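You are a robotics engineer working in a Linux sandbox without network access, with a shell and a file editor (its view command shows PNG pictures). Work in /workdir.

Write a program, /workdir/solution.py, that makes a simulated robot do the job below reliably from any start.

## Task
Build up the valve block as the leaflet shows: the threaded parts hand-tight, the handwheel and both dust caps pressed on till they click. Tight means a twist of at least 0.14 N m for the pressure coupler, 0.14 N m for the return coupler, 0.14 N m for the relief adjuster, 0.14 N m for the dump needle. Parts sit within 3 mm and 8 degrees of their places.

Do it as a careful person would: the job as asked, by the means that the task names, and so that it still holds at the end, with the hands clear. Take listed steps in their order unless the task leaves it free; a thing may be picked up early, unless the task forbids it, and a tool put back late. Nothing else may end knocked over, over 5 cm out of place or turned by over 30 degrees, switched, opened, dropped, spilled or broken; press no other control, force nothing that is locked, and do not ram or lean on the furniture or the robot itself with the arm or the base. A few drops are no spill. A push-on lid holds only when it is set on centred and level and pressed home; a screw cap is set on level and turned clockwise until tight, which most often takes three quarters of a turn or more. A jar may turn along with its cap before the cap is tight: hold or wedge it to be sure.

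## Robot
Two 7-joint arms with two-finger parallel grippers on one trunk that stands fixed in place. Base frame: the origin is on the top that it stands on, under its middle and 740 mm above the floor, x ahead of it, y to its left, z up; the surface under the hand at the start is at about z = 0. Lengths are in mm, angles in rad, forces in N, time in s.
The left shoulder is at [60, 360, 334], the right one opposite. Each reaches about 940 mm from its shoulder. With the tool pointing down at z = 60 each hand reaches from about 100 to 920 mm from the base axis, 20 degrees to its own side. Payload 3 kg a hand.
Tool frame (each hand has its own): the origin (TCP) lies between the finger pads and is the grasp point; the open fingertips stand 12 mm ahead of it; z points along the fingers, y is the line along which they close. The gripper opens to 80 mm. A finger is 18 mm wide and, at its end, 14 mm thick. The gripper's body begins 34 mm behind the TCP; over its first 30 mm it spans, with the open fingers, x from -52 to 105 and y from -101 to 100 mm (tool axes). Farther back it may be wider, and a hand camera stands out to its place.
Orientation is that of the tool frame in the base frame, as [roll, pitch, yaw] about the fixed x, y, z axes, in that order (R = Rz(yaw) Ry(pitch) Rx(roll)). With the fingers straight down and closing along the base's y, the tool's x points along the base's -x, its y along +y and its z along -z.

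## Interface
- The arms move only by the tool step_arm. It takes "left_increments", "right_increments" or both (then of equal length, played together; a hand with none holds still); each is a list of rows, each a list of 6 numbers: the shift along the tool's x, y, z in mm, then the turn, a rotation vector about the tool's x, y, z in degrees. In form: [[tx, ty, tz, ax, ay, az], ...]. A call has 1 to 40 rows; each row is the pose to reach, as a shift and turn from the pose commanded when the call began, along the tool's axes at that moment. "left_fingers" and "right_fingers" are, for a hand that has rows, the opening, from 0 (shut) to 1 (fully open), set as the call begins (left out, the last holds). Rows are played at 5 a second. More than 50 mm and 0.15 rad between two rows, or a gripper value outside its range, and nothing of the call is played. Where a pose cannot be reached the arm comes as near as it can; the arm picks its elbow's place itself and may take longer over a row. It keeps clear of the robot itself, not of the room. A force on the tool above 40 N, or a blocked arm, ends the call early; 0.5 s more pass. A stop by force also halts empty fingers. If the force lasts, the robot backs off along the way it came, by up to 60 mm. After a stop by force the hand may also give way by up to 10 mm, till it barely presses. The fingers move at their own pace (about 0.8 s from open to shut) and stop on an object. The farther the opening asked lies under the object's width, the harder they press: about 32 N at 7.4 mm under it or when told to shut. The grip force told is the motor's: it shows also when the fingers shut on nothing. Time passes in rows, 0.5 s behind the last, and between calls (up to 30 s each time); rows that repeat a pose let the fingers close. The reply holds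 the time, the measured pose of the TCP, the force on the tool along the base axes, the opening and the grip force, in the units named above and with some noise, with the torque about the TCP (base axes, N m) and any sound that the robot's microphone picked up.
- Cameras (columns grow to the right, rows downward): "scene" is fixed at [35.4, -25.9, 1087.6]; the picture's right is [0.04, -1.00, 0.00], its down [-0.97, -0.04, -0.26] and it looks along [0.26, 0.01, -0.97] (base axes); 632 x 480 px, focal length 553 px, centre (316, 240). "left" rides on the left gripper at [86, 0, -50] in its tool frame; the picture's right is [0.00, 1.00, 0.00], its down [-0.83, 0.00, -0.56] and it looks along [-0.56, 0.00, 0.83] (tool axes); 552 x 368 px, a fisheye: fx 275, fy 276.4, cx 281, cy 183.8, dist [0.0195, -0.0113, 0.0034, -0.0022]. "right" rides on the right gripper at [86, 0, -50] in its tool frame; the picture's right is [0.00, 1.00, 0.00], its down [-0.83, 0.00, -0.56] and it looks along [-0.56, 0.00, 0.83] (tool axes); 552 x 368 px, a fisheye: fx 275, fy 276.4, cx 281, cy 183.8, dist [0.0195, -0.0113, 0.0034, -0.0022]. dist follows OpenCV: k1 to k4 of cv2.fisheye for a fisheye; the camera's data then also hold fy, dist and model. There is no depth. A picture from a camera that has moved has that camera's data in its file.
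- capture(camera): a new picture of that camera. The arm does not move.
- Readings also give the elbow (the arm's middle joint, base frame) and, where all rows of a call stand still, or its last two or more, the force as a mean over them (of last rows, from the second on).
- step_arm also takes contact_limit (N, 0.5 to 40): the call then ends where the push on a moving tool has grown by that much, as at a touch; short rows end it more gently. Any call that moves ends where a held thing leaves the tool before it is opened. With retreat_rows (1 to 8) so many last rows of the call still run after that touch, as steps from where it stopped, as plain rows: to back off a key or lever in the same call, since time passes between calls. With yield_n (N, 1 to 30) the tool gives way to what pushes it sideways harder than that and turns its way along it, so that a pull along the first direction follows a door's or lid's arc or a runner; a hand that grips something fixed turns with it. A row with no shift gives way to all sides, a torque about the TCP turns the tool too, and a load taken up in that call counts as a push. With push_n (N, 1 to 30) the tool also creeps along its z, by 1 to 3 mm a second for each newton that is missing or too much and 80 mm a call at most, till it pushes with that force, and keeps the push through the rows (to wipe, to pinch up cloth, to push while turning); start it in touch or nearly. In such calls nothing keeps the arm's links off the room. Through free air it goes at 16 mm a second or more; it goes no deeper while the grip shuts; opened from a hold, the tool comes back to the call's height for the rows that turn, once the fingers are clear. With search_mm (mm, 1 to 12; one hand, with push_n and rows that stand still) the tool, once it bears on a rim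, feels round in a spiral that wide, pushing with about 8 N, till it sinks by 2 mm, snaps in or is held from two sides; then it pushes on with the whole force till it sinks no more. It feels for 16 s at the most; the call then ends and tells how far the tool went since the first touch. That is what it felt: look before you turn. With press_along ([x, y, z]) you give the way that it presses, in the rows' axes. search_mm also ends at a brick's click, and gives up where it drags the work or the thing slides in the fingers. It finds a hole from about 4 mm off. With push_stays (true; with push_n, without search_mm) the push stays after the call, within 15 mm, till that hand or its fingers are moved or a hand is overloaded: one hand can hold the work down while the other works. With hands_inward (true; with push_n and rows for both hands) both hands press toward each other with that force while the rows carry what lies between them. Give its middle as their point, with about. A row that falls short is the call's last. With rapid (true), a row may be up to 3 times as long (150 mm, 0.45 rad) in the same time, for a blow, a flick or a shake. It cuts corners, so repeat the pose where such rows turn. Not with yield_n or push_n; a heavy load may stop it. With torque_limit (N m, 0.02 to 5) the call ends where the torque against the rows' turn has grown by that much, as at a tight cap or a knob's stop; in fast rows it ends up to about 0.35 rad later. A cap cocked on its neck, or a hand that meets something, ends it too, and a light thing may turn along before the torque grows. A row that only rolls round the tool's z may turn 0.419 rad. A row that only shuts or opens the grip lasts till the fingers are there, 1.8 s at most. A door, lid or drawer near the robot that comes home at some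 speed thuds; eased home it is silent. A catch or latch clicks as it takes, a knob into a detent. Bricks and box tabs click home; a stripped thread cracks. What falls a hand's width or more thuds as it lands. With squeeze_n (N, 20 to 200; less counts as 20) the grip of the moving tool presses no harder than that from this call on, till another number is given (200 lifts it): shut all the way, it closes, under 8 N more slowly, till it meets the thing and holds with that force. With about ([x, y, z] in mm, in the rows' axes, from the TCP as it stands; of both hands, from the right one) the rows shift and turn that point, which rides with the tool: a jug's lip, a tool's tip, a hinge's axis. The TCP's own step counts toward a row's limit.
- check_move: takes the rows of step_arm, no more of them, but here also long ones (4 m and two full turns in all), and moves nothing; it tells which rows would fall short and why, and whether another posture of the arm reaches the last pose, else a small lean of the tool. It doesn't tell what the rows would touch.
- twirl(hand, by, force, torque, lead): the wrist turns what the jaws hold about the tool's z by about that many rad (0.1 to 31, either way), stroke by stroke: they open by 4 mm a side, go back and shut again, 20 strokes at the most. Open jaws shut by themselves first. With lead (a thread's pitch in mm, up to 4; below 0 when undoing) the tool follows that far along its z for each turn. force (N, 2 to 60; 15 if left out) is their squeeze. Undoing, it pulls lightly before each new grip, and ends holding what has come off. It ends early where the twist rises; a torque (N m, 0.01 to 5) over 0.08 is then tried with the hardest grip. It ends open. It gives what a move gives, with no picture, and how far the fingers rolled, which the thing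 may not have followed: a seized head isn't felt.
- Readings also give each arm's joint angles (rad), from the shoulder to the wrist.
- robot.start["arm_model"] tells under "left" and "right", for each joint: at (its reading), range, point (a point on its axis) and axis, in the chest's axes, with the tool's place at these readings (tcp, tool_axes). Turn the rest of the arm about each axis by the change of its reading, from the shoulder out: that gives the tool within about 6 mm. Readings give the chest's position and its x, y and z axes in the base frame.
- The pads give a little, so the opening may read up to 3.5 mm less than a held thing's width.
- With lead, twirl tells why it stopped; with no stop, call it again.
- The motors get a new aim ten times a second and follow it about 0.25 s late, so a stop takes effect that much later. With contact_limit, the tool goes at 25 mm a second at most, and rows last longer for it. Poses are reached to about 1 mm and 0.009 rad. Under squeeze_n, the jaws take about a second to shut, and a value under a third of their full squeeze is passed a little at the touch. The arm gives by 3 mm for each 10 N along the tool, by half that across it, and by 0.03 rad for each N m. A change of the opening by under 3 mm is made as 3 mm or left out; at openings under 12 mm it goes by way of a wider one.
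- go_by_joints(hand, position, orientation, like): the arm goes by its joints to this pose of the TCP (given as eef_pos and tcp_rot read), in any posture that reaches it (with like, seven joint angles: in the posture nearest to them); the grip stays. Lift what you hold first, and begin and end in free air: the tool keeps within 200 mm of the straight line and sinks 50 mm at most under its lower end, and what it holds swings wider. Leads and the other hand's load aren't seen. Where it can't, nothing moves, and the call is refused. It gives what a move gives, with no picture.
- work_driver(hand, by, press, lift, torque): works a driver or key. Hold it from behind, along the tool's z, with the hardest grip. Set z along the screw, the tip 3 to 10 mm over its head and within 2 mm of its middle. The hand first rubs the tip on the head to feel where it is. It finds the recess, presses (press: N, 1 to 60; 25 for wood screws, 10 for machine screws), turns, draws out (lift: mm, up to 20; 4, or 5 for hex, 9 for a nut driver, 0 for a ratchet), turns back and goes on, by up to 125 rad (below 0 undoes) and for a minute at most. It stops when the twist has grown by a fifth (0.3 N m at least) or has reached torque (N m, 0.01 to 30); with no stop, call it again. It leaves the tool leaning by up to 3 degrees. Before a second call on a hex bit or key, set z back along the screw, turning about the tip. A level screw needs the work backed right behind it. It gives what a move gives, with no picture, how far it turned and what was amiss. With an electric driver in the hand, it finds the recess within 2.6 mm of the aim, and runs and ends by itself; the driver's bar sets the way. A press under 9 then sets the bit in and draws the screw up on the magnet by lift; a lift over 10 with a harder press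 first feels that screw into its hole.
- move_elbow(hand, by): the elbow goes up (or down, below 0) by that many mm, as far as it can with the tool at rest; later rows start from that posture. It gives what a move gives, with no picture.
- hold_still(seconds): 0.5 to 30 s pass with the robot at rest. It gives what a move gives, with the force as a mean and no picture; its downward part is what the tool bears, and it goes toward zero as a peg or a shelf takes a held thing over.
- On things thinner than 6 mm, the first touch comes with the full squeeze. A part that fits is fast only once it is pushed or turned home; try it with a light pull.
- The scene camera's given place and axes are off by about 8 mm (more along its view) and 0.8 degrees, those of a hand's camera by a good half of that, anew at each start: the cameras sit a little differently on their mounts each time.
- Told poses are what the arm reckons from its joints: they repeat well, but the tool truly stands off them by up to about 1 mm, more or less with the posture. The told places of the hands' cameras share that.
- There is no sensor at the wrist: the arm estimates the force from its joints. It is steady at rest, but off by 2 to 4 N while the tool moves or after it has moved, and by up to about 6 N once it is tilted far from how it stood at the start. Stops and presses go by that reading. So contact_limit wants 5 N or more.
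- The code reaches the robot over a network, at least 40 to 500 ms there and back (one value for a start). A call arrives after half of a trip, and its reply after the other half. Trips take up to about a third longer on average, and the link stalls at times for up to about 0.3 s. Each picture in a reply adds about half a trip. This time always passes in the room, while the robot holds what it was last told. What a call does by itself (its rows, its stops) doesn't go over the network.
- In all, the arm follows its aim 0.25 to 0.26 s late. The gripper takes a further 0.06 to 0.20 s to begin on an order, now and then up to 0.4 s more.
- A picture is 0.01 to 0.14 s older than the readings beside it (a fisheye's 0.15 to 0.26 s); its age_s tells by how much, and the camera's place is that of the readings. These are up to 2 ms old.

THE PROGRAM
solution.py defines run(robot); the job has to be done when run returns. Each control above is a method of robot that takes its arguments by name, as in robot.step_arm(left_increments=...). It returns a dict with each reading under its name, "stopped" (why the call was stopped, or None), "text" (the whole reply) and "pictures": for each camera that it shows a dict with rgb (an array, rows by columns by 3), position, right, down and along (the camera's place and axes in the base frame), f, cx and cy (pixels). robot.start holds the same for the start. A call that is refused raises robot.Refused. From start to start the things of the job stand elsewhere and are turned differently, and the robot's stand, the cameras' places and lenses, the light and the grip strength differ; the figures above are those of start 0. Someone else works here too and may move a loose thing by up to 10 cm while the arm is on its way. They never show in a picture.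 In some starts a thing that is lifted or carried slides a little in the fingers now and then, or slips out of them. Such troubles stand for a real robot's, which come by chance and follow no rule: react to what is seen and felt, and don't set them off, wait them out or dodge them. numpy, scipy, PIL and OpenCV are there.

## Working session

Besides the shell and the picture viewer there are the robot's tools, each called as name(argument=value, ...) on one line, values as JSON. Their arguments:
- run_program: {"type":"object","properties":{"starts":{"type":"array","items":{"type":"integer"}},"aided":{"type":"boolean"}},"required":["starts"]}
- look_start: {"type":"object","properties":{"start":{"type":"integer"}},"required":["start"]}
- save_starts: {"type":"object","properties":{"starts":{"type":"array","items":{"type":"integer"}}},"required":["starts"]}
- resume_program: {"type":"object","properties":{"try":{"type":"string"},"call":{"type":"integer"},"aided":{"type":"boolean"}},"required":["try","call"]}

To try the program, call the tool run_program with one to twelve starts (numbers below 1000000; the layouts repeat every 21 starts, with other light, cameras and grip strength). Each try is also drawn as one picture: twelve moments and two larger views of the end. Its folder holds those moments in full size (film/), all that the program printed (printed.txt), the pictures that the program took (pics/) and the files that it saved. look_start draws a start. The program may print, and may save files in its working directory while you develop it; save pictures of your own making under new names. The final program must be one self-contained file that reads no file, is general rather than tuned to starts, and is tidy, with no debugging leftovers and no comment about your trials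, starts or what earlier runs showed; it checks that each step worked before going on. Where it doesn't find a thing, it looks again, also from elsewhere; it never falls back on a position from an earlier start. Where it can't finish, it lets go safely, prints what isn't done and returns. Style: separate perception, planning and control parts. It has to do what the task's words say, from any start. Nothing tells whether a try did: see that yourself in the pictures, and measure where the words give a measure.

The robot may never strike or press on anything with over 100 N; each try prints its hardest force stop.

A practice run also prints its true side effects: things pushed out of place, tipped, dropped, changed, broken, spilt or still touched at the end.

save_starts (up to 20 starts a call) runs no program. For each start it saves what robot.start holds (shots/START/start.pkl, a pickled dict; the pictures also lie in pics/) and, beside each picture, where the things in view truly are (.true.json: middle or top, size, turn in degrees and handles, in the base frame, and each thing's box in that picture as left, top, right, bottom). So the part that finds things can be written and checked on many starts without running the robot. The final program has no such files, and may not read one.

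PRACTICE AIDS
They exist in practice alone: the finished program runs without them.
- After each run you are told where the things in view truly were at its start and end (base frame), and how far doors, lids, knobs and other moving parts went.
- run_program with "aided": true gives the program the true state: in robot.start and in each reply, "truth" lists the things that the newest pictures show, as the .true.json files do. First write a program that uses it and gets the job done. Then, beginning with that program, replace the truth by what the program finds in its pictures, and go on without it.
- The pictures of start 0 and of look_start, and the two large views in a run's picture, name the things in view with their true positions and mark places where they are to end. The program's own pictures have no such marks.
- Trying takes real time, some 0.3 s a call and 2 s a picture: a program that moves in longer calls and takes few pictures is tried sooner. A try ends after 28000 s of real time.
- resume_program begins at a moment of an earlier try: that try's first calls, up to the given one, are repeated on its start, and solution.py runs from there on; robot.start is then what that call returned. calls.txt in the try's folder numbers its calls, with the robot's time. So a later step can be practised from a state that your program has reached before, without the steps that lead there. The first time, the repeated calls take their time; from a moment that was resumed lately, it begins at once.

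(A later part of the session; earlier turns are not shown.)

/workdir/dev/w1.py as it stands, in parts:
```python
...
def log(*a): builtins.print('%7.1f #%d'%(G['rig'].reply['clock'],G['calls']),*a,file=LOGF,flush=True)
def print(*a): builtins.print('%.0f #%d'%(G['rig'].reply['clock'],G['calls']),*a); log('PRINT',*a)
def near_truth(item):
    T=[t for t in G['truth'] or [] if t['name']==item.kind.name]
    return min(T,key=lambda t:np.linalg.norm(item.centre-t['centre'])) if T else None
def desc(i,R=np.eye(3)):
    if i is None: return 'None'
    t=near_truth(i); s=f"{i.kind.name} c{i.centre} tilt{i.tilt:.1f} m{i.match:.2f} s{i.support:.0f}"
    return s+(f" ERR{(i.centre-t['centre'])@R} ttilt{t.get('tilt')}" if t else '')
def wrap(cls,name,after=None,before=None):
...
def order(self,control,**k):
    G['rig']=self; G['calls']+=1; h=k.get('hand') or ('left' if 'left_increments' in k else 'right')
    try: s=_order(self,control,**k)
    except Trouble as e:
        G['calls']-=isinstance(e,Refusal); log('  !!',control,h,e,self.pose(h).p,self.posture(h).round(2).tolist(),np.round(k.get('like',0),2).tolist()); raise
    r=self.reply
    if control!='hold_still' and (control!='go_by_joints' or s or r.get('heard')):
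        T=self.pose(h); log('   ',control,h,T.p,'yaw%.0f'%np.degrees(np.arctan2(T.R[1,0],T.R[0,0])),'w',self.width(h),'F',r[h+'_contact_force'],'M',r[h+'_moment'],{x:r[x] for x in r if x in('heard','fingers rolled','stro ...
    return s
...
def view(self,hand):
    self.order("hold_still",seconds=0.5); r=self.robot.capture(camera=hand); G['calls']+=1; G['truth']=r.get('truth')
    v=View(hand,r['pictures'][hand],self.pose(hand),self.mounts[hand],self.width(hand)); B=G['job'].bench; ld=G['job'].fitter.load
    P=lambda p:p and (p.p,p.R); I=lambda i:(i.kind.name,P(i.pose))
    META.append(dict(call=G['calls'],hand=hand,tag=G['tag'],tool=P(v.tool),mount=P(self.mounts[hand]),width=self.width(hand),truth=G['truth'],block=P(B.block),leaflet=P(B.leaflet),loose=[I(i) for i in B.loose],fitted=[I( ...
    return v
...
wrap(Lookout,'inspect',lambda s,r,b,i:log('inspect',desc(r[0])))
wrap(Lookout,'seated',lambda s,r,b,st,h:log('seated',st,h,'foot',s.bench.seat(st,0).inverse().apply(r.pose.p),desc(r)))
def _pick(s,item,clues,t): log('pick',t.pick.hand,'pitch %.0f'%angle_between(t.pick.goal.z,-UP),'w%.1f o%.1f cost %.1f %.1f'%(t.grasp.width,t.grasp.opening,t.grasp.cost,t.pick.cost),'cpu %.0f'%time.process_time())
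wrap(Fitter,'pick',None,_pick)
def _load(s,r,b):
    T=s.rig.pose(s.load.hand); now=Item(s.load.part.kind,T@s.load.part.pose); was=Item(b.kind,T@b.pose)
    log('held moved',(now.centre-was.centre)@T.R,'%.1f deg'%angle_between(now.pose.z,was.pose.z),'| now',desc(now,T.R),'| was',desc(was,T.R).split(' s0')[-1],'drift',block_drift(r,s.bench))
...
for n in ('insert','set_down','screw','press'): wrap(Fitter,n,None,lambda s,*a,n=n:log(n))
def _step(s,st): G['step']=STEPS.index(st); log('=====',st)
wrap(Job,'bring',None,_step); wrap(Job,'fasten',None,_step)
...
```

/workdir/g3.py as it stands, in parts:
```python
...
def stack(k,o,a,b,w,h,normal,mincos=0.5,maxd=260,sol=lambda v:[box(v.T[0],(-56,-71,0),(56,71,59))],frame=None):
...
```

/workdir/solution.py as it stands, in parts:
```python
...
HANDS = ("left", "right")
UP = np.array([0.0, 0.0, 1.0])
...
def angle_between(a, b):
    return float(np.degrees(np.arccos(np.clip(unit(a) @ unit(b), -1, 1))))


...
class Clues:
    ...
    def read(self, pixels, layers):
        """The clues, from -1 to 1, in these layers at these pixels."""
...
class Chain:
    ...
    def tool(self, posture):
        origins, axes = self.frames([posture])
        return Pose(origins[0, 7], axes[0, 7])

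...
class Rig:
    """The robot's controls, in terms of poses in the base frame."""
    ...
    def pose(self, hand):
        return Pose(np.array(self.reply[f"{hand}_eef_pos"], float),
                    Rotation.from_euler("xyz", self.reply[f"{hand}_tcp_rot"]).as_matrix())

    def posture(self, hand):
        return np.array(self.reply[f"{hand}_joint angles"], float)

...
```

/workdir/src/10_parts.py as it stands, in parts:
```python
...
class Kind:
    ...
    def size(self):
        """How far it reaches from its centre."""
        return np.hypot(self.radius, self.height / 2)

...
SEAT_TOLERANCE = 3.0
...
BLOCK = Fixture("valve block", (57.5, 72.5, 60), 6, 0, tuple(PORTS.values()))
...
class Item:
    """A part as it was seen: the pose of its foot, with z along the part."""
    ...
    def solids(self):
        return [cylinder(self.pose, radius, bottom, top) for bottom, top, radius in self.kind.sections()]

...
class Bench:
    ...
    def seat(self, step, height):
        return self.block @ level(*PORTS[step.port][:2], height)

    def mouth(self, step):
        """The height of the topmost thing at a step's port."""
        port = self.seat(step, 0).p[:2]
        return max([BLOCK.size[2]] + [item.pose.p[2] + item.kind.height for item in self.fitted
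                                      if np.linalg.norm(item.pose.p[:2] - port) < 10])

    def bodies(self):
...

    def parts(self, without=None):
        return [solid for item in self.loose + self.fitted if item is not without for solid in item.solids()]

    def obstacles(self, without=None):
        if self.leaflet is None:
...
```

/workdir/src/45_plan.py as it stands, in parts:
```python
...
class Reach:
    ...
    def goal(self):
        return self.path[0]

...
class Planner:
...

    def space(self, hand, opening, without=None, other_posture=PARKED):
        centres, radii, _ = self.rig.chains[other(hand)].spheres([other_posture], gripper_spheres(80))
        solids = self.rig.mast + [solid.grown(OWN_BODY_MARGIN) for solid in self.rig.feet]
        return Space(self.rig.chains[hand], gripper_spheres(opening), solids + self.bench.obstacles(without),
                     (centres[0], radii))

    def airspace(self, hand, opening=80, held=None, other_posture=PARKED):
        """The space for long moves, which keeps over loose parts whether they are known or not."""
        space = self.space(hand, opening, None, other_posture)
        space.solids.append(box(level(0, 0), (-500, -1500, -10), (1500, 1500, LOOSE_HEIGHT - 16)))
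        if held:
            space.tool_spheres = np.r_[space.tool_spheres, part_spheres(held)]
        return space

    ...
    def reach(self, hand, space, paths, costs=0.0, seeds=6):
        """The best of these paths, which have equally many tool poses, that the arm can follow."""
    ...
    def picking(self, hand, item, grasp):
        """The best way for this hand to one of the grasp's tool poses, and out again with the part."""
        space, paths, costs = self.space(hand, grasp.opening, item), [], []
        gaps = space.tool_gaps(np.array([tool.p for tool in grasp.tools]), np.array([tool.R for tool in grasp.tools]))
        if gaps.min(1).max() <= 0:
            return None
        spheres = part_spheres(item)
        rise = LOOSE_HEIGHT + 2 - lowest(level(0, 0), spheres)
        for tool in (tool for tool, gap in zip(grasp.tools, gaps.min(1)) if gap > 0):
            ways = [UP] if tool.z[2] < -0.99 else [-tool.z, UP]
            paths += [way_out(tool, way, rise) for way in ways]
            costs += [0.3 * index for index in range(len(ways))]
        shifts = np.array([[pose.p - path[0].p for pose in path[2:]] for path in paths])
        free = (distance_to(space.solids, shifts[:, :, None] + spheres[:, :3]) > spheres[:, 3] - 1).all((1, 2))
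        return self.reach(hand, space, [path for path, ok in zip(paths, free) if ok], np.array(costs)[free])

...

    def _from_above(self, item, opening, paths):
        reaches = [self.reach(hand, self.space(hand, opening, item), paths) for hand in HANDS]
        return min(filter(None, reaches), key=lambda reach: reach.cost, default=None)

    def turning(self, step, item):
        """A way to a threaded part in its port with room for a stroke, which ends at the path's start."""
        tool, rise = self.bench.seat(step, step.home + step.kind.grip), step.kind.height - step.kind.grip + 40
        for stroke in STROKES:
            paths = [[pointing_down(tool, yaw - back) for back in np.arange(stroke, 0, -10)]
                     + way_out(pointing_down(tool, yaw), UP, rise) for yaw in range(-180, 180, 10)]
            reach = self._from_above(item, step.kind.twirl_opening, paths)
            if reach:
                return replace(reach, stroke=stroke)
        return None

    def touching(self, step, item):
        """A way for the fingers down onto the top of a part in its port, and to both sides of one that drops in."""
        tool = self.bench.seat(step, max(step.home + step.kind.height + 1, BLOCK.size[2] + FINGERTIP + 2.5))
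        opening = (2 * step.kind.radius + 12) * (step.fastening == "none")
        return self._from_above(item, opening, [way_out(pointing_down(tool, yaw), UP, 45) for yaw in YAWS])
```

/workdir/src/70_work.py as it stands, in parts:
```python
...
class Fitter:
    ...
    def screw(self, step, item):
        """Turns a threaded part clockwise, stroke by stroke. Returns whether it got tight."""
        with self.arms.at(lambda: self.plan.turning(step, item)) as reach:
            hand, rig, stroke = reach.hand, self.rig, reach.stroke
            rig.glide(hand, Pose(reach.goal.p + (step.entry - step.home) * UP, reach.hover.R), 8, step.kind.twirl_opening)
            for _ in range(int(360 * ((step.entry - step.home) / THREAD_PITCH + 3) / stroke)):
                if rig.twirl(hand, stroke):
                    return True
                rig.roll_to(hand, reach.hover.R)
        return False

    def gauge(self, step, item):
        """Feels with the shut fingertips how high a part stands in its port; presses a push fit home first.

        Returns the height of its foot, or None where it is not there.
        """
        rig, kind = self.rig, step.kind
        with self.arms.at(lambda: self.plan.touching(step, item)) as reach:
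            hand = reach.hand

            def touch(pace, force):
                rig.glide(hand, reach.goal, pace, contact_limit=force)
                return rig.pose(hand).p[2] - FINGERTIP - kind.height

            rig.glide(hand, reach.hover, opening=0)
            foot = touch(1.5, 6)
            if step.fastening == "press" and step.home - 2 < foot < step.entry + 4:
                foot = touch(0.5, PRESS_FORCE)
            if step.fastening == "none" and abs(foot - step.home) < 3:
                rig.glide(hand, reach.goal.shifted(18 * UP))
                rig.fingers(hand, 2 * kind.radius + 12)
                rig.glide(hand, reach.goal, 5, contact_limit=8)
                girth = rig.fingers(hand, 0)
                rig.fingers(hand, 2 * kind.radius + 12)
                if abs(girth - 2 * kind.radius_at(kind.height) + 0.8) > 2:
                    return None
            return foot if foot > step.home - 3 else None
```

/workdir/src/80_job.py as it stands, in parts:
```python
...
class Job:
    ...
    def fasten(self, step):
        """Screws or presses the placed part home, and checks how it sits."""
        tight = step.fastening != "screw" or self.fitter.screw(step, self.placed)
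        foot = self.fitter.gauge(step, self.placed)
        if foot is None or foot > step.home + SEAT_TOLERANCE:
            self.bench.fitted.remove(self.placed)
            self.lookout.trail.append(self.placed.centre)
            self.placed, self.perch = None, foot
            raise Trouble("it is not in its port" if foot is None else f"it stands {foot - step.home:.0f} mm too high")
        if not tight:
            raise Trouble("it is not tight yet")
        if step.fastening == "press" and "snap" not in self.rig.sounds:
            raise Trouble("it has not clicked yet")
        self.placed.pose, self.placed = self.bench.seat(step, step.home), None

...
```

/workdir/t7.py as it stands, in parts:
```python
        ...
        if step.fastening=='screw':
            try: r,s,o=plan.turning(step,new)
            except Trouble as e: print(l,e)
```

```bash
cd /workdir && python - <<'E'
def sub(f,a,b,n=1):
    s=open(f).read(); assert s.count(a)==n,(f,a,s.count(a)); open(f,'w').write(s.replace(a,b))
sub('src/10_parts.py','''    def mouth(self, step):
        """The height of the topmost thing at a step's port."""
        port = self.seat(step, 0).p[:2]
        return max([BLOCK.size[2]] + [item.pose.p[2] + item.kind.height for item in self.fitted
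                                      if np.linalg.norm(item.pose.p[:2] - port) < 10])
''','''    def stack(self, step):
        """The parts that are at a step's port."""
        return [item for item in self.fitted if np.linalg.norm((item.pose.p - self.seat(step, 0).p)[:2]) < 10]

    def mouth(self, step):
        """The height of the topmost thing at a step's port."""
        return max([BLOCK.size[2]] + [item.top for item in self.stack(step)])
''')
sub('src/10_parts.py','''    def parts(self, without=None):
        return [solid for item in self.loose + self.fitted if item is not without for solid in item.solids()]

    def obstacles(self, without=None):''','''    def parts(self):
        return [solid for item in self.loose + self.fitted for solid in item.solids()]

    def obstacles(self, without=()):''')
sub('src/10_parts.py','if item is not without','if item not in without',2)
sub('src/45_plan.py','def space(self, hand, opening, without=None,','def space(self, hand, opening, without=(),')
sub('src/45_plan.py','self.space(hand, opening, None, other_posture)','self.space(hand, opening, (), other_posture)')
sub('src/45_plan.py','self.space(hand, grasp.opening, item)','self.space(hand, grasp.opening, [item])')
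sub('src/45_plan.py','''    def _from_above(self, item, opening, paths):
        reaches = [self.reach(hand, self.space(hand, opening, item), paths) for hand in HANDS]''','''    def _at_port(self, step, opening, paths):
        reaches = [self.reach(hand, self.space(hand, opening, self.bench.stack(step)), paths) for hand in HANDS]''')
sub('src/45_plan.py','self._from_above(item,','self._at_port(step,',2)
sub('src/45_plan.py','def turning(self, step, item)','def turning(self, step)')
sub('src/45_plan.py','def touching(self, step, item)','def touching(self, step)')
sub('src/70_work.py','(step, item)','(step)',2)
sub('src/70_work.py','(self, step, item)','(self, step)',2)
sub('src/70_work.py','foot = touch(1.5, 6)','foot = touch(1.5, 8)')
sub('src/80_job.py','(step, self.placed)','(step)',2)
sub('src/80_job.py','''        if foot is None or foot > step.home + SEAT_TOLERANCE:''','''        if foot is None or foot > max(step.home + SEAT_TOLERANCE, step.entry * (step.fastening == "screw")):''')
sub('src/80_job.py','''        if not tight:''','''        if not tight or foot > step.home + SEAT_TOLERANCE:''')

s=open('dev/w1.py').read()
a=s.index("wrap(Lookout,'seated'"); b=s.index("def _pick")
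s=s[:a]+"wrap(Lookout,'perched',lambda s,r,b,st,h:log('perched',desc(r[0])))\nwrap(Lookout,'confirm',lambda s,r,b,h,i,c:log('confirm',desc(r,s.rig.pose(h).R)))\n"+s[b:]
a=s.index("def _load"); b=s.index("def _step")
s=s[:a]+'''for n in ('insert','set_down','screw'): wrap(Fitter,n,None,lambda s,*a,n=n:log(n))
def _gauged(s,r,b,st):
    t=None
    if G['truth'] is not None:
        h=min(HANDS,key=lambda h:np.linalg.norm(s.rig.pose(h).p-s.bench.block.p)); s.rig.view(h); t=near_truth(Item(st.kind,s.bench.seat(st,st.home)))
    log('GAUGE',st,r and round(r,1),'home',st.home,'true',t and (t['foot_top_z'],t['tilt'],np.round(t['centre']-s.bench.seat(st,0).p,1)[:2].tolist()))
wrap(Fitter,'gauge',_gauged,lambda s,st:log('gauge'))
_drift=block_drift
def block_drift(v,B):
    d=_drift(v,B); ld=G['job'].fitter.load; it=Item(ld.part.kind,v.tool@ld.part.pose)
    log('HELD',ld.hand,desc(it,v.tool.R),'pitch %.0f'%angle_between(v.tool.z,-UP),'drift',d@v.tool.R,'yaw %.0f'%np.degrees(np.arctan2(v.tool.R[1,0],v.tool.R[0,0]))); return d
wrap(Rig,'lower',lambda s,r,b,h,goal,*a:log('LOWERED short %.1f'%r,'miss',(s.pose(h).p-goal.p)@goal.R))
_travel=Rig.travel
def travel(s,h,sp,q):
    try: _travel(s,h,sp,q)
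    except Blocked as e: log('BLOCKED',h,e,s.posture(h).round(2).tolist(),q.round(2).tolist()); raise
Rig.travel=travel
'''+s[b:]
s=s.replace("log('   ',control,h,T.p,","log('   ',control,h,T.p,'aim' if 0 else '',").replace(",s,'OUT OF REACH'",",s[:150].replace('the force on the tool changed by as much as was asked; the commanded pose now lies on the row\\'s line, as far along as the tool got','contact')[:120],'OUT OF REACH'").replace("s[:150].replace","s.replace").replace("'aim' if 0 else '',","")
s=s.replace("isinstance(e,Refusal)","isinstance(e,Blocked)")
open('dev/w1.py','w').write(s)
E
cat src/*.py dev/w1.py > solution.py && python -c "
import ast;ast.parse(open('solution.py').read())" && python -m pyflakes solution.py 2>&1 | head; sed -i 's/plan.turning(step,new)/plan.turning(step) or print(l,"no room to turn",step)/; s/r,s,o=plan/plan/' t7.py; python - <<'E'
s=open('/workdir/t7.py').read()
s+="        if plan.touching(step) is None: print(l,'no touch',step)\n"
open('/workdir/t7.py','w').write(s)
E
OMP_NUM_THREADS=1 timeout 500 python t7.py 0 9
```

```text
python3.13: No module named pyflakes
0 relief adjuster at RELIEF [ 212. -446.   19.] 0 [right 35>35 c2.3 1.8 0.8 tcp[-0.  0. 34.] len17 to[262. -44.  56.]] 3.9s
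9 return coupler at T [ 105. -606.   28.] 0 [right 25>25 c2.3 1.5 1.9 tcp[-0.  0. 39.] len10 to[ 268. -266.   56.]] 2.0s
9 dump needle at DUMP [  50. -580.   28.] 0 [right 35>35 c3.0 1.3 2.8 tcp[-0.  0. 35.] len10 to[ 212. -266.   47.]] 7.9s
9 no room to turn dump needle at DUMP
9 no touch dump needle at DUMP
9 dump handwheel at DUMP [ 133. -168.    9.] 0 [left 15>15 c1.0 3.9 2.8 tcp[-0.  0. 15.] len13 to[ 212. -266.   88.]] 13.1s
9 no touch dump handwheel at DUMP
```

```bash
cd /workdir && ls && wc -l src/*.py dev/w1.py && cat src/00_head.py src/10_parts.py
```

```text
cal.pkl
dev
g1.py
g2.py
g3.py
g4.py
held.pkl
layouts.pkl
lib.py
m1.py
m2.py
m3.py
m4.py
o0.pkl
o1.pkl
o1.txt
o2.txt
p1.py
p10.py
p11.py
p2.py
p3.py
p4.py
p5.py
p6.py
p7.py
p8.py
p9.py
pics
prof.py
r1.pkl
r1.py
r2.py
runs
sheet.py
shots
show.py
solution.py
src
src_017
src_old
start0
t1.py
t10.py
t11.py
t12.py
t13.py
t14.py
t15.py
t16.py
t17.py
t18.py
t19.py
t2.py
t3.py
t4.py
t5.py
t6.py
t7.py
t8.py
t9.py
tints.pkl
v
   155 src/00_head.py
   250 src/10_parts.py
   143 src/20_view.py
   118 src/25_scene.py
   299 src/30_match.py
   241 src/40_kin.py
   340 src/45_plan.py
   178 src/50_rig.py
   127 src/60_look.py
   109 src/70_work.py
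    99 src/80_job.py
    78 dev/w1.py
  2137 total
"""Builds up the valve block as its leaflet shows.

Layout of this file: geometry and the catalogue of parts, perception, planning, control, the job.
Lengths are in mm, in the robot's base frame unless a name says otherwise; angles in degrees,
joint angles in rad.
"""
from contextlib import contextmanager, suppress
from copy import deepcopy
from dataclasses import dataclass, field, replace
from functools import lru_cache
from itertools import product

import cv2
import numpy as np
from scipy import ndimage
from scipy.optimize import least_squares
from scipy.sparse.csgraph import dijkstra
from scipy.spatial.transform import Rotation

HANDS = ("left", "right")
UP = np.array([0.0, 0.0, 1.0])
DOWN = np.diag([-1.0, 1.0, -1.0])            # fingers down, hand camera on the robot's side
RANDOM = np.random.default_rng(0)


class Trouble(Exception):
    """A step did not work out; the message says which and how."""


# ======================================================================================
# Geometry
# ======================================================================================

def turn(axis, degrees):
    """The rotation about x, y or z by this angle, or the rotations by these angles."""
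    return Rotation.from_rotvec(np.multiply.outer(np.radians(degrees), np.eye(3)["xyz".index(axis)])).as_matrix()


def unit(v):
    v = np.asarray(v, float)
    return v / np.maximum(np.linalg.norm(v, axis=-1, keepdims=True), 1e-9)


def nearest_rotation(matrix):
    u, _, vt = np.linalg.svd(matrix)
    return u @ vt


def frame_along(axis):
    """A rotation whose third column is this axis, and whose second column is level."""
    side = np.cross(UP, axis)
    side = unit(side) if np.linalg.norm(side) > 1e-4 else np.array([0.0, 1.0, 0.0])
    return np.column_stack([np.cross(side, axis), side, axis])


def angle_between(a, b):
    return float(np.degrees(np.arccos(np.clip(unit(a) @ unit(b), -1, 1))))


@dataclass
class Pose:
    p: np.ndarray
    R: np.ndarray

    def __matmul__(self, other):
        return Pose(self.p + self.R @ other.p, self.R @ other.R)

    def apply(self, points):
        return np.asarray(points, float) @ self.R.T + self.p

    def inverse(self):
        return Pose(-self.R.T @ self.p, self.R.T)

    def shifted(self, by):
        return Pose(self.p + by, self.R)

    @property
    def z(self):
        return self.R[:, 2]


def nudged(figures):
    """A motion, from three shifts and a rotation vector in degrees."""
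    return Pose(np.array(figures[:3], float), cv2.Rodrigues(np.radians(np.array(figures[3:6], float)))[0])


def figures_of(motion):
    return np.r_[motion.p, Rotation.from_matrix(motion.R).as_rotvec(degrees=True)]


@dataclass
class Solid:
    """A box with rounded upright edges; with the largest rounding it is a cylinder."""
    pose: Pose
    half: tuple
    rounding: float = 0.0

    def grown(self, by):
        return Solid(self.pose, tuple(half + by for half in self.half), self.rounding + by)


def box(frame, low, high, rounding=0.0):
    low, high = np.array(low, float), np.array(high, float)
    return Solid(Pose(frame.apply((low + high) / 2), frame.R), tuple((high - low) / 2), rounding)


def cylinder(frame, radius, low, high):
    return box(frame, (-radius, -radius, low), (radius, radius, high), radius)


def level(x, y, z=0.0, yaw=0.0):
    return Pose(np.array([x, y, z], float), turn("z", yaw))


def distance_to(solids, points):
    """Signed distance from each point to the nearest of the solids."""
    nearest = np.full(points.shape[:-1], np.inf)
    for solid in solids:
        local = np.abs((points - solid.pose.p) @ solid.pose.R) - solid.half
        x, y, z = local[..., 0] + solid.rounding, local[..., 1] + solid.rounding, local[..., 2]
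        flat = np.hypot(np.maximum(x, 0), np.maximum(y, 0)) + np.minimum(np.maximum(x, y), 0) - solid.rounding
        gap = np.hypot(np.maximum(flat, 0), np.maximum(z, 0)) + np.minimum(np.maximum(flat, z), 0)
        nearest = np.minimum(nearest, gap)
    return nearest


def first_hit(solids, origin, rays):
    """How far each unit ray goes till it meets one of the solids, and which one it meets."""
    depth, which = np.full(rays.shape[:-1], np.inf), np.full(rays.shape[:-1], -1)
    for index, solid in enumerate(solids):
        start, way = (origin - solid.pose.p) @ solid.pose.R, rays @ solid.pose.R + 1e-12
        a, b = (-start - solid.half) / way, (-start + solid.half) / way
        enter, leave = np.minimum(a, b), np.maximum(a, b)
        enter = np.maximum(np.maximum(enter[..., 0], enter[..., 1]), enter[..., 2])
        leave = np.minimum(np.minimum(leave[..., 0], leave[..., 1]), leave[..., 2])
        if solid.rounding == solid.half[0]:
            flat = way[..., 0] ** 2 + way[..., 1] ** 2
            middle = -(way[..., 0] * start[..., 0] + way[..., 1] * start[..., 1]) / flat
            outside = start[..., 0] ** 2 + start[..., 1] ** 2 - solid.rounding ** 2
            chord = np.sqrt(np.maximum(middle ** 2 - outside / flat, 0))
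            enter, leave = np.maximum(enter, middle - chord), np.minimum(leave, middle + chord)
        met = (enter < leave) & (enter > 0) & (enter < depth)
        depth[met], which[met] = enter[met], index
    return depth, which


def in_sight(solids, eye, points, slack=1.5):
    """Which points have none of the solids between them and the eye."""
    towards = points - eye
    return first_hit(solids, eye, unit(towards))[0] > np.linalg.norm(towards, axis=-1) - slack


def grid(*axes):
    """All combinations of the values along each axis, one to a row."""
    return np.stack(np.meshgrid(*axes, indexing="ij"), -1).reshape(-1, len(axes)).astype(float)


# ======================================================================================
# The catalogue: parts, fixtures and the leaflet's steps
# ======================================================================================

@dataclass(frozen=True, eq=False)
class Kind:
    """A sort of part: a stack of round bands from its foot up."""
    name: str
    finish: str
    bands: tuple                             # each as top and radius, and its finish if that differs
    grip: float                              # the height at which the fingers take it best
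    spots: tuple = (None, None)              # radius and finish of a disc on its foot, and on its top
    hexagon: int = -1                        # the band that is six-sided; its radius is to the flats
    lean: float = 0.0                        # when it lies, its top end sinks by this angle
    reversible: bool = False                 # both its ends are alike

    @property
    def height(self):
        return self.bands[-1][0]

    @property
    def radius(self):
        return max(radius for _, _, radius in self.sections())

    @property
    def size(self):
        """How far it reaches from its centre."""
        return np.hypot(self.radius, self.height / 2)

    @property
    def twirl_opening(self):
        return 2.32 * self.radius_at(self.grip - 8) + 10

    def sections(self):
        """Bottom, top and outermost radius of each band."""
        bottoms = [0] + [band[0] for band in self.bands]
        return [(bottom, top, radius / np.cos(np.pi / 6) if index == self.hexagon else radius)
                for index, (bottom, (top, radius, *_)) in enumerate(zip(bottoms, self.bands))]

    def radius_at(self, heights):
        tops, radii = np.array([band[:2] for band in self.bands]).T
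        return radii[np.minimum(np.searchsorted(tops, heights), len(tops) - 1)]

    def resting(self, floor_point, yaw, tilt):
        """Its pose when it rests with its middle over this point, tilted so far towards this yaw."""
        R = turn("z", yaw) @ turn("y", tilt)
        ends = np.array([section[:2] for section in self.sections()]) - self.height / 2
        depth = (np.array([[band[1]] for band in self.bands]) * np.hypot(*R[:2, 2]) - ends * R[2, 2]).max()
        return Pose(floor_point + depth * UP - R[:, 2] * self.height / 2, R)


CHECK_POPPET = Kind("check poppet", "steel", ((2, 5), (12, 7), (42, 3.5)), 36, lean=7)
RELIEF_POPPET = Kind("relief poppet", "brass", ((2, 6), (12, 8.5), (42, 4.5)), 36, lean=8)
CHECK_SPRING = Kind("check spring", "coil", ((32, 6.8),), 26, spots=((4.3, "coil"),) * 2, reversible=True)
RELIEF_SPRING = Kind("relief spring", "red", ((32, 8.3),), 26, spots=((5.3, "red"),) * 2, reversible=True)
PRESSURE_COUPLER = Kind("pressure coupler", "brass", ((9, 10), (24, 13.5), (32, 12), (56, 15), (66, 12, "steel")), 46,
                        spots=((7.5, "black"), (8.5, "black")), hexagon=1)
RETURN_COUPLER = Kind("return coupler", "steel", ((9, 10), (24, 13.5), (37, 12), (56, 9)), 39,
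                      spots=((7.5, "black"), (4.8, "black")), hexagon=1, lean=7)
ADJUSTER = Kind("relief adjuster", "black", ((9, 11.5), (38, 16)), 34, spots=(None, (7.5, "red")))
NEEDLE = Kind("dump needle", "steel", ((7, 2.5), (17, 9), (32, 12), (44, 8), (56, 5)), 35, hexagon=2)
WHEEL = Kind("dump handwheel", "yellow", ((17, 20),), 15, spots=((5.3, "yellow"), (6.8, "black")))
RED_CAP = Kind("pressure dust cap", "red", ((18, 15.2),), 15, spots=((12.3, "red"), None))
BLUE_CAP = Kind("return dust cap", "blue", ((19, 12.5), (23, 13.3)), 17, spots=((9.5, "blue"), None))

PORTS = {"P": (28, 36, 10.4), "T": (28, -36, 10.4), "RELIEF": (-28, 36, 12), "DUMP": (-28, -36, 9.6)}


@dataclass(frozen=True)
class Step:
    """A part to be fitted: its foot is brought down to `entry`, and ends at the height `home`."""
    kind: Kind
    port: str
    fastening: str
    entry: float
    home: float

    def __str__(self):
        return f"{self.kind.name} at {self.port}"


STEPS = (
    Step(CHECK_POPPET, "P", "none", 38, 30), Step(CHECK_POPPET, "T", "none", 38, 30),
    Step(RELIEF_POPPET, "RELIEF", "none", 38, 30),
    Step(CHECK_SPRING, "P", "none", 48, 42), Step(CHECK_SPRING, "T", "none", 48, 42),
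    Step(RELIEF_SPRING, "RELIEF", "none", 48, 42),
    Step(PRESSURE_COUPLER, "P", "screw", 56, 50.5), Step(RETURN_COUPLER, "T", "screw", 56, 50.5),
    Step(ADJUSTER, "RELIEF", "screw", 56, 51), Step(NEEDLE, "DUMP", "screw", 47, 42),
    Step(WHEEL, "DUMP", "press", 88, 86),
    Step(RED_CAP, "P", "press", 106, 104), Step(BLUE_CAP, "T", "press", 90, 88),
)
KINDS = tuple(dict.fromkeys(step.kind for step in STEPS))
TIGHT = 0.25                                 # N m; safely over the 0.14 that the leaflet asks for
THREAD_PITCH = 1.5
PRESS_FORCE = 30
SEAT_TOLERANCE = 3.0
ATTEMPTS = 8
PROBES = [np.zeros(3)] + [radius * turn("z", yaw + 25 * radius)[:, 0] for radius in (1.1, 2.2) for yaw in range(0, 720, 144)]


@dataclass(frozen=True, eq=False)
class Fixture:
    """A box that stands on the bench, with holes (x, y, radius) in its top."""
    name: str
    size: tuple                              # half its length, half its width, its height
    corner: float
    aside: float                             # how far to the left of the block its place is
    holes: tuple


BLOCK = Fixture("valve block", (57.5, 72.5, 60), 6, 0, tuple(PORTS.values()))
POPPET_BOARD = Fixture("poppet board", (55, 85, 20), 10, 235,
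                       tuple((x, y, r) for x in (28, -28) for y, r in ((55, 7.7), (0, 7.7), (-55, 9.2))))
COUPLER_BOARD = Fixture("coupler board", (62, 75, 24), 10, -235,
                        ((32, 38, 10.7), (32, -38, 10.7), (-32, 38, 12.2), (-32, -38, 9.7)))
FIXTURES = (BLOCK, POPPET_BOARD, COUPLER_BOARD)
LEAFLET_WIDTH, LEAFLET_HEIGHT, LEAFLET_LEAN = 420, 297, 27
WORK_AREA = ((-290, -600, 0), (330, 600, 0))  # corners, from the block, of what the hands can serve of the bench
LOOSE_HEIGHT = 78                            # no loose part stands taller than this


@dataclass(eq=False)
class Item:
    """A part as it was seen: the pose of its foot, with z along the part."""
    kind: Kind
    pose: Pose
    support: float = 0.0                     # how much of the pictures it accounts for
    match: float = 0.0                       # that as a share of what it would at best

    @property
    def centre(self):
        return self.pose.apply((0, 0, self.kind.height / 2))

    @property
    def top(self):
        """The height of its highest point, or a little more."""
        return self.centre[2] + abs(self.pose.z[2]) * self.kind.height / 2 + np.hypot(*self.pose.z[:2]) * self.kind.radius

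    @property
    def tilt(self):
        return angle_between(self.pose.z, UP)

    @property
    def lies(self):
        return 35 < self.tilt < 145

    def reversed(self):
        return Item(self.kind, self.pose @ Pose(self.kind.height * UP, turn("y", 180)), self.support, self.match)

    def solids(self):
        return [cylinder(self.pose, radius, bottom, top) for bottom, top, radius in self.kind.sections()]

    def hull(self):
        return cylinder(self.pose, self.kind.radius, 0, self.kind.height)


def lacking(items):
    """The kinds of which the job takes more than there are among these parts."""
    return [kind for kind in KINDS if sum(item.kind is kind for item in items) < sum(step.kind is kind for step in STEPS)]


@dataclass
class Bench:
    """What is known of the things on the bench."""
    block: Pose = None
    leaflet: Pose = None                     # the middle of its lower edge, x pointing behind it
    loose: list = field(default_factory=list)
    fitted: list = field(default_factory=list)

    def unfitted(self):
        return lacking(self.fitted)

    def missing(self):
        return lacking(self.fitted + self.loose)

    def place(self, fixture):
        return self.block @ level(0, fixture.aside)

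    def seat(self, step, height):
        return self.block @ level(*PORTS[step.port][:2], height)

    def stack(self, step):
        """The parts that are at a step's port."""
        return [item for item in self.fitted if np.linalg.norm((item.pose.p - self.seat(step, 0).p)[:2]) < 10]

    def mouth(self, step):
        """The height of the topmost thing at a step's port."""
        return max([BLOCK.size[2]] + [item.top for item in self.stack(step)])

    def bodies(self):
        """The block, the boards and the block's base plate."""
        solids = [box(self.place(f), (-f.size[0], -f.size[1], 0), f.size, f.corner) for f in FIXTURES]
        return solids + [box(self.block, (-72.5, -112.5, 0), (72.5, 112.5, 10))]

    def hardware(self):
        """The clamps and bolts that hold the block."""
        block = self.block
        return ([box(block, (-12.5, -95, 10), (12.5, 95, 27))]
                + [cylinder(block @ level(0, y), 6, 10, 33) for y in (-83.5, 83.5)]
                + [cylinder(block @ level(x, y), 7, 10, 16) for x, y in grid((-63.5, 63.5), (-103.5, 103.5))])

    def stand(self, margin=0.0):
        """The leaflet and its stand."""
        face, side = Pose(self.leaflet.p, self.leaflet.R @ turn("y", LEAFLET_LEAN)), LEAFLET_WIDTH / 2 + margin
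        return [box(face, (-margin, -side, -20), (60, side, LEAFLET_HEIGHT + margin)),
                box(self.leaflet, (60, -side, 0), (195 + margin, side, 120))]

    def furniture(self):
        """The sign on its post at the bench's far corner, and the things on the next bench."""
        return [box(self.block, (410, -900, 0), (900, -190, 720)), box(self.block, (-400, -2000, 0), (500, -950, 320))]

    def mat(self):
        return box(self.block, (-370, -670, -200), (440, 655, 200))

    def holes(self):
        return [cylinder(self.place(f) @ level(x, y), radius + 2, f.size[2] - 1, f.size[2] + 1)
                for f in FIXTURES for x, y, radius in f.holes]

    def prints(self):
        """Where there are coloured marks that are no parts: on the leaflet and on the block's sides."""
        return self.stand(8) + [box(self.block, (-60, -75, 12), (60, 75, 59))]

    def fixed(self):
        return self.bodies() + self.hardware() + (self.stand() if self.leaflet else [])

    def parts(self):
        return [solid for item in self.loose + self.fitted for solid in item.solids()]

    def obstacles(self, without=()):
        if self.leaflet is None:
            return [box(level(0, 0), (-500, -1500, 0), (1500, 1500, LEAFLET_HEIGHT)),
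                    box(level(0, 0), (650, -1500, 0), (1500, 100, 720))]
        return (self.bodies() + self.hardware() + self.stand(6) + self.furniture()
                + [item.hull() for item in self.loose if item not in without]
                + [solid for item in self.fitted if item not in without for solid in item.solids()
                   if solid.pose.p[2] + solid.half[2] > BLOCK.size[2]])

    def has_room_for(self, item):
        """Whether a part could be where it seems to be, clear of the other things and resting on something."""
        heights = np.linspace(2, item.kind.height - 2, 7)
        axis = item.pose.apply(np.outer(heights, UP))
        bottom = 2 * item.centre[2] - item.top
        return distance_to(self.fixed() + self.parts(), axis).min() > 0 and self.floor(axis).max() > bottom - 2

    def floor(self, points):
        """The height of what a part would stand on at these places."""
        above = np.c_[points[:, :2], np.full(len(points), 100.0)]
        return 100 - np.minimum(first_hit(self.bodies(), above, np.tile(-UP, (len(points), 1)))[0], 100)
```

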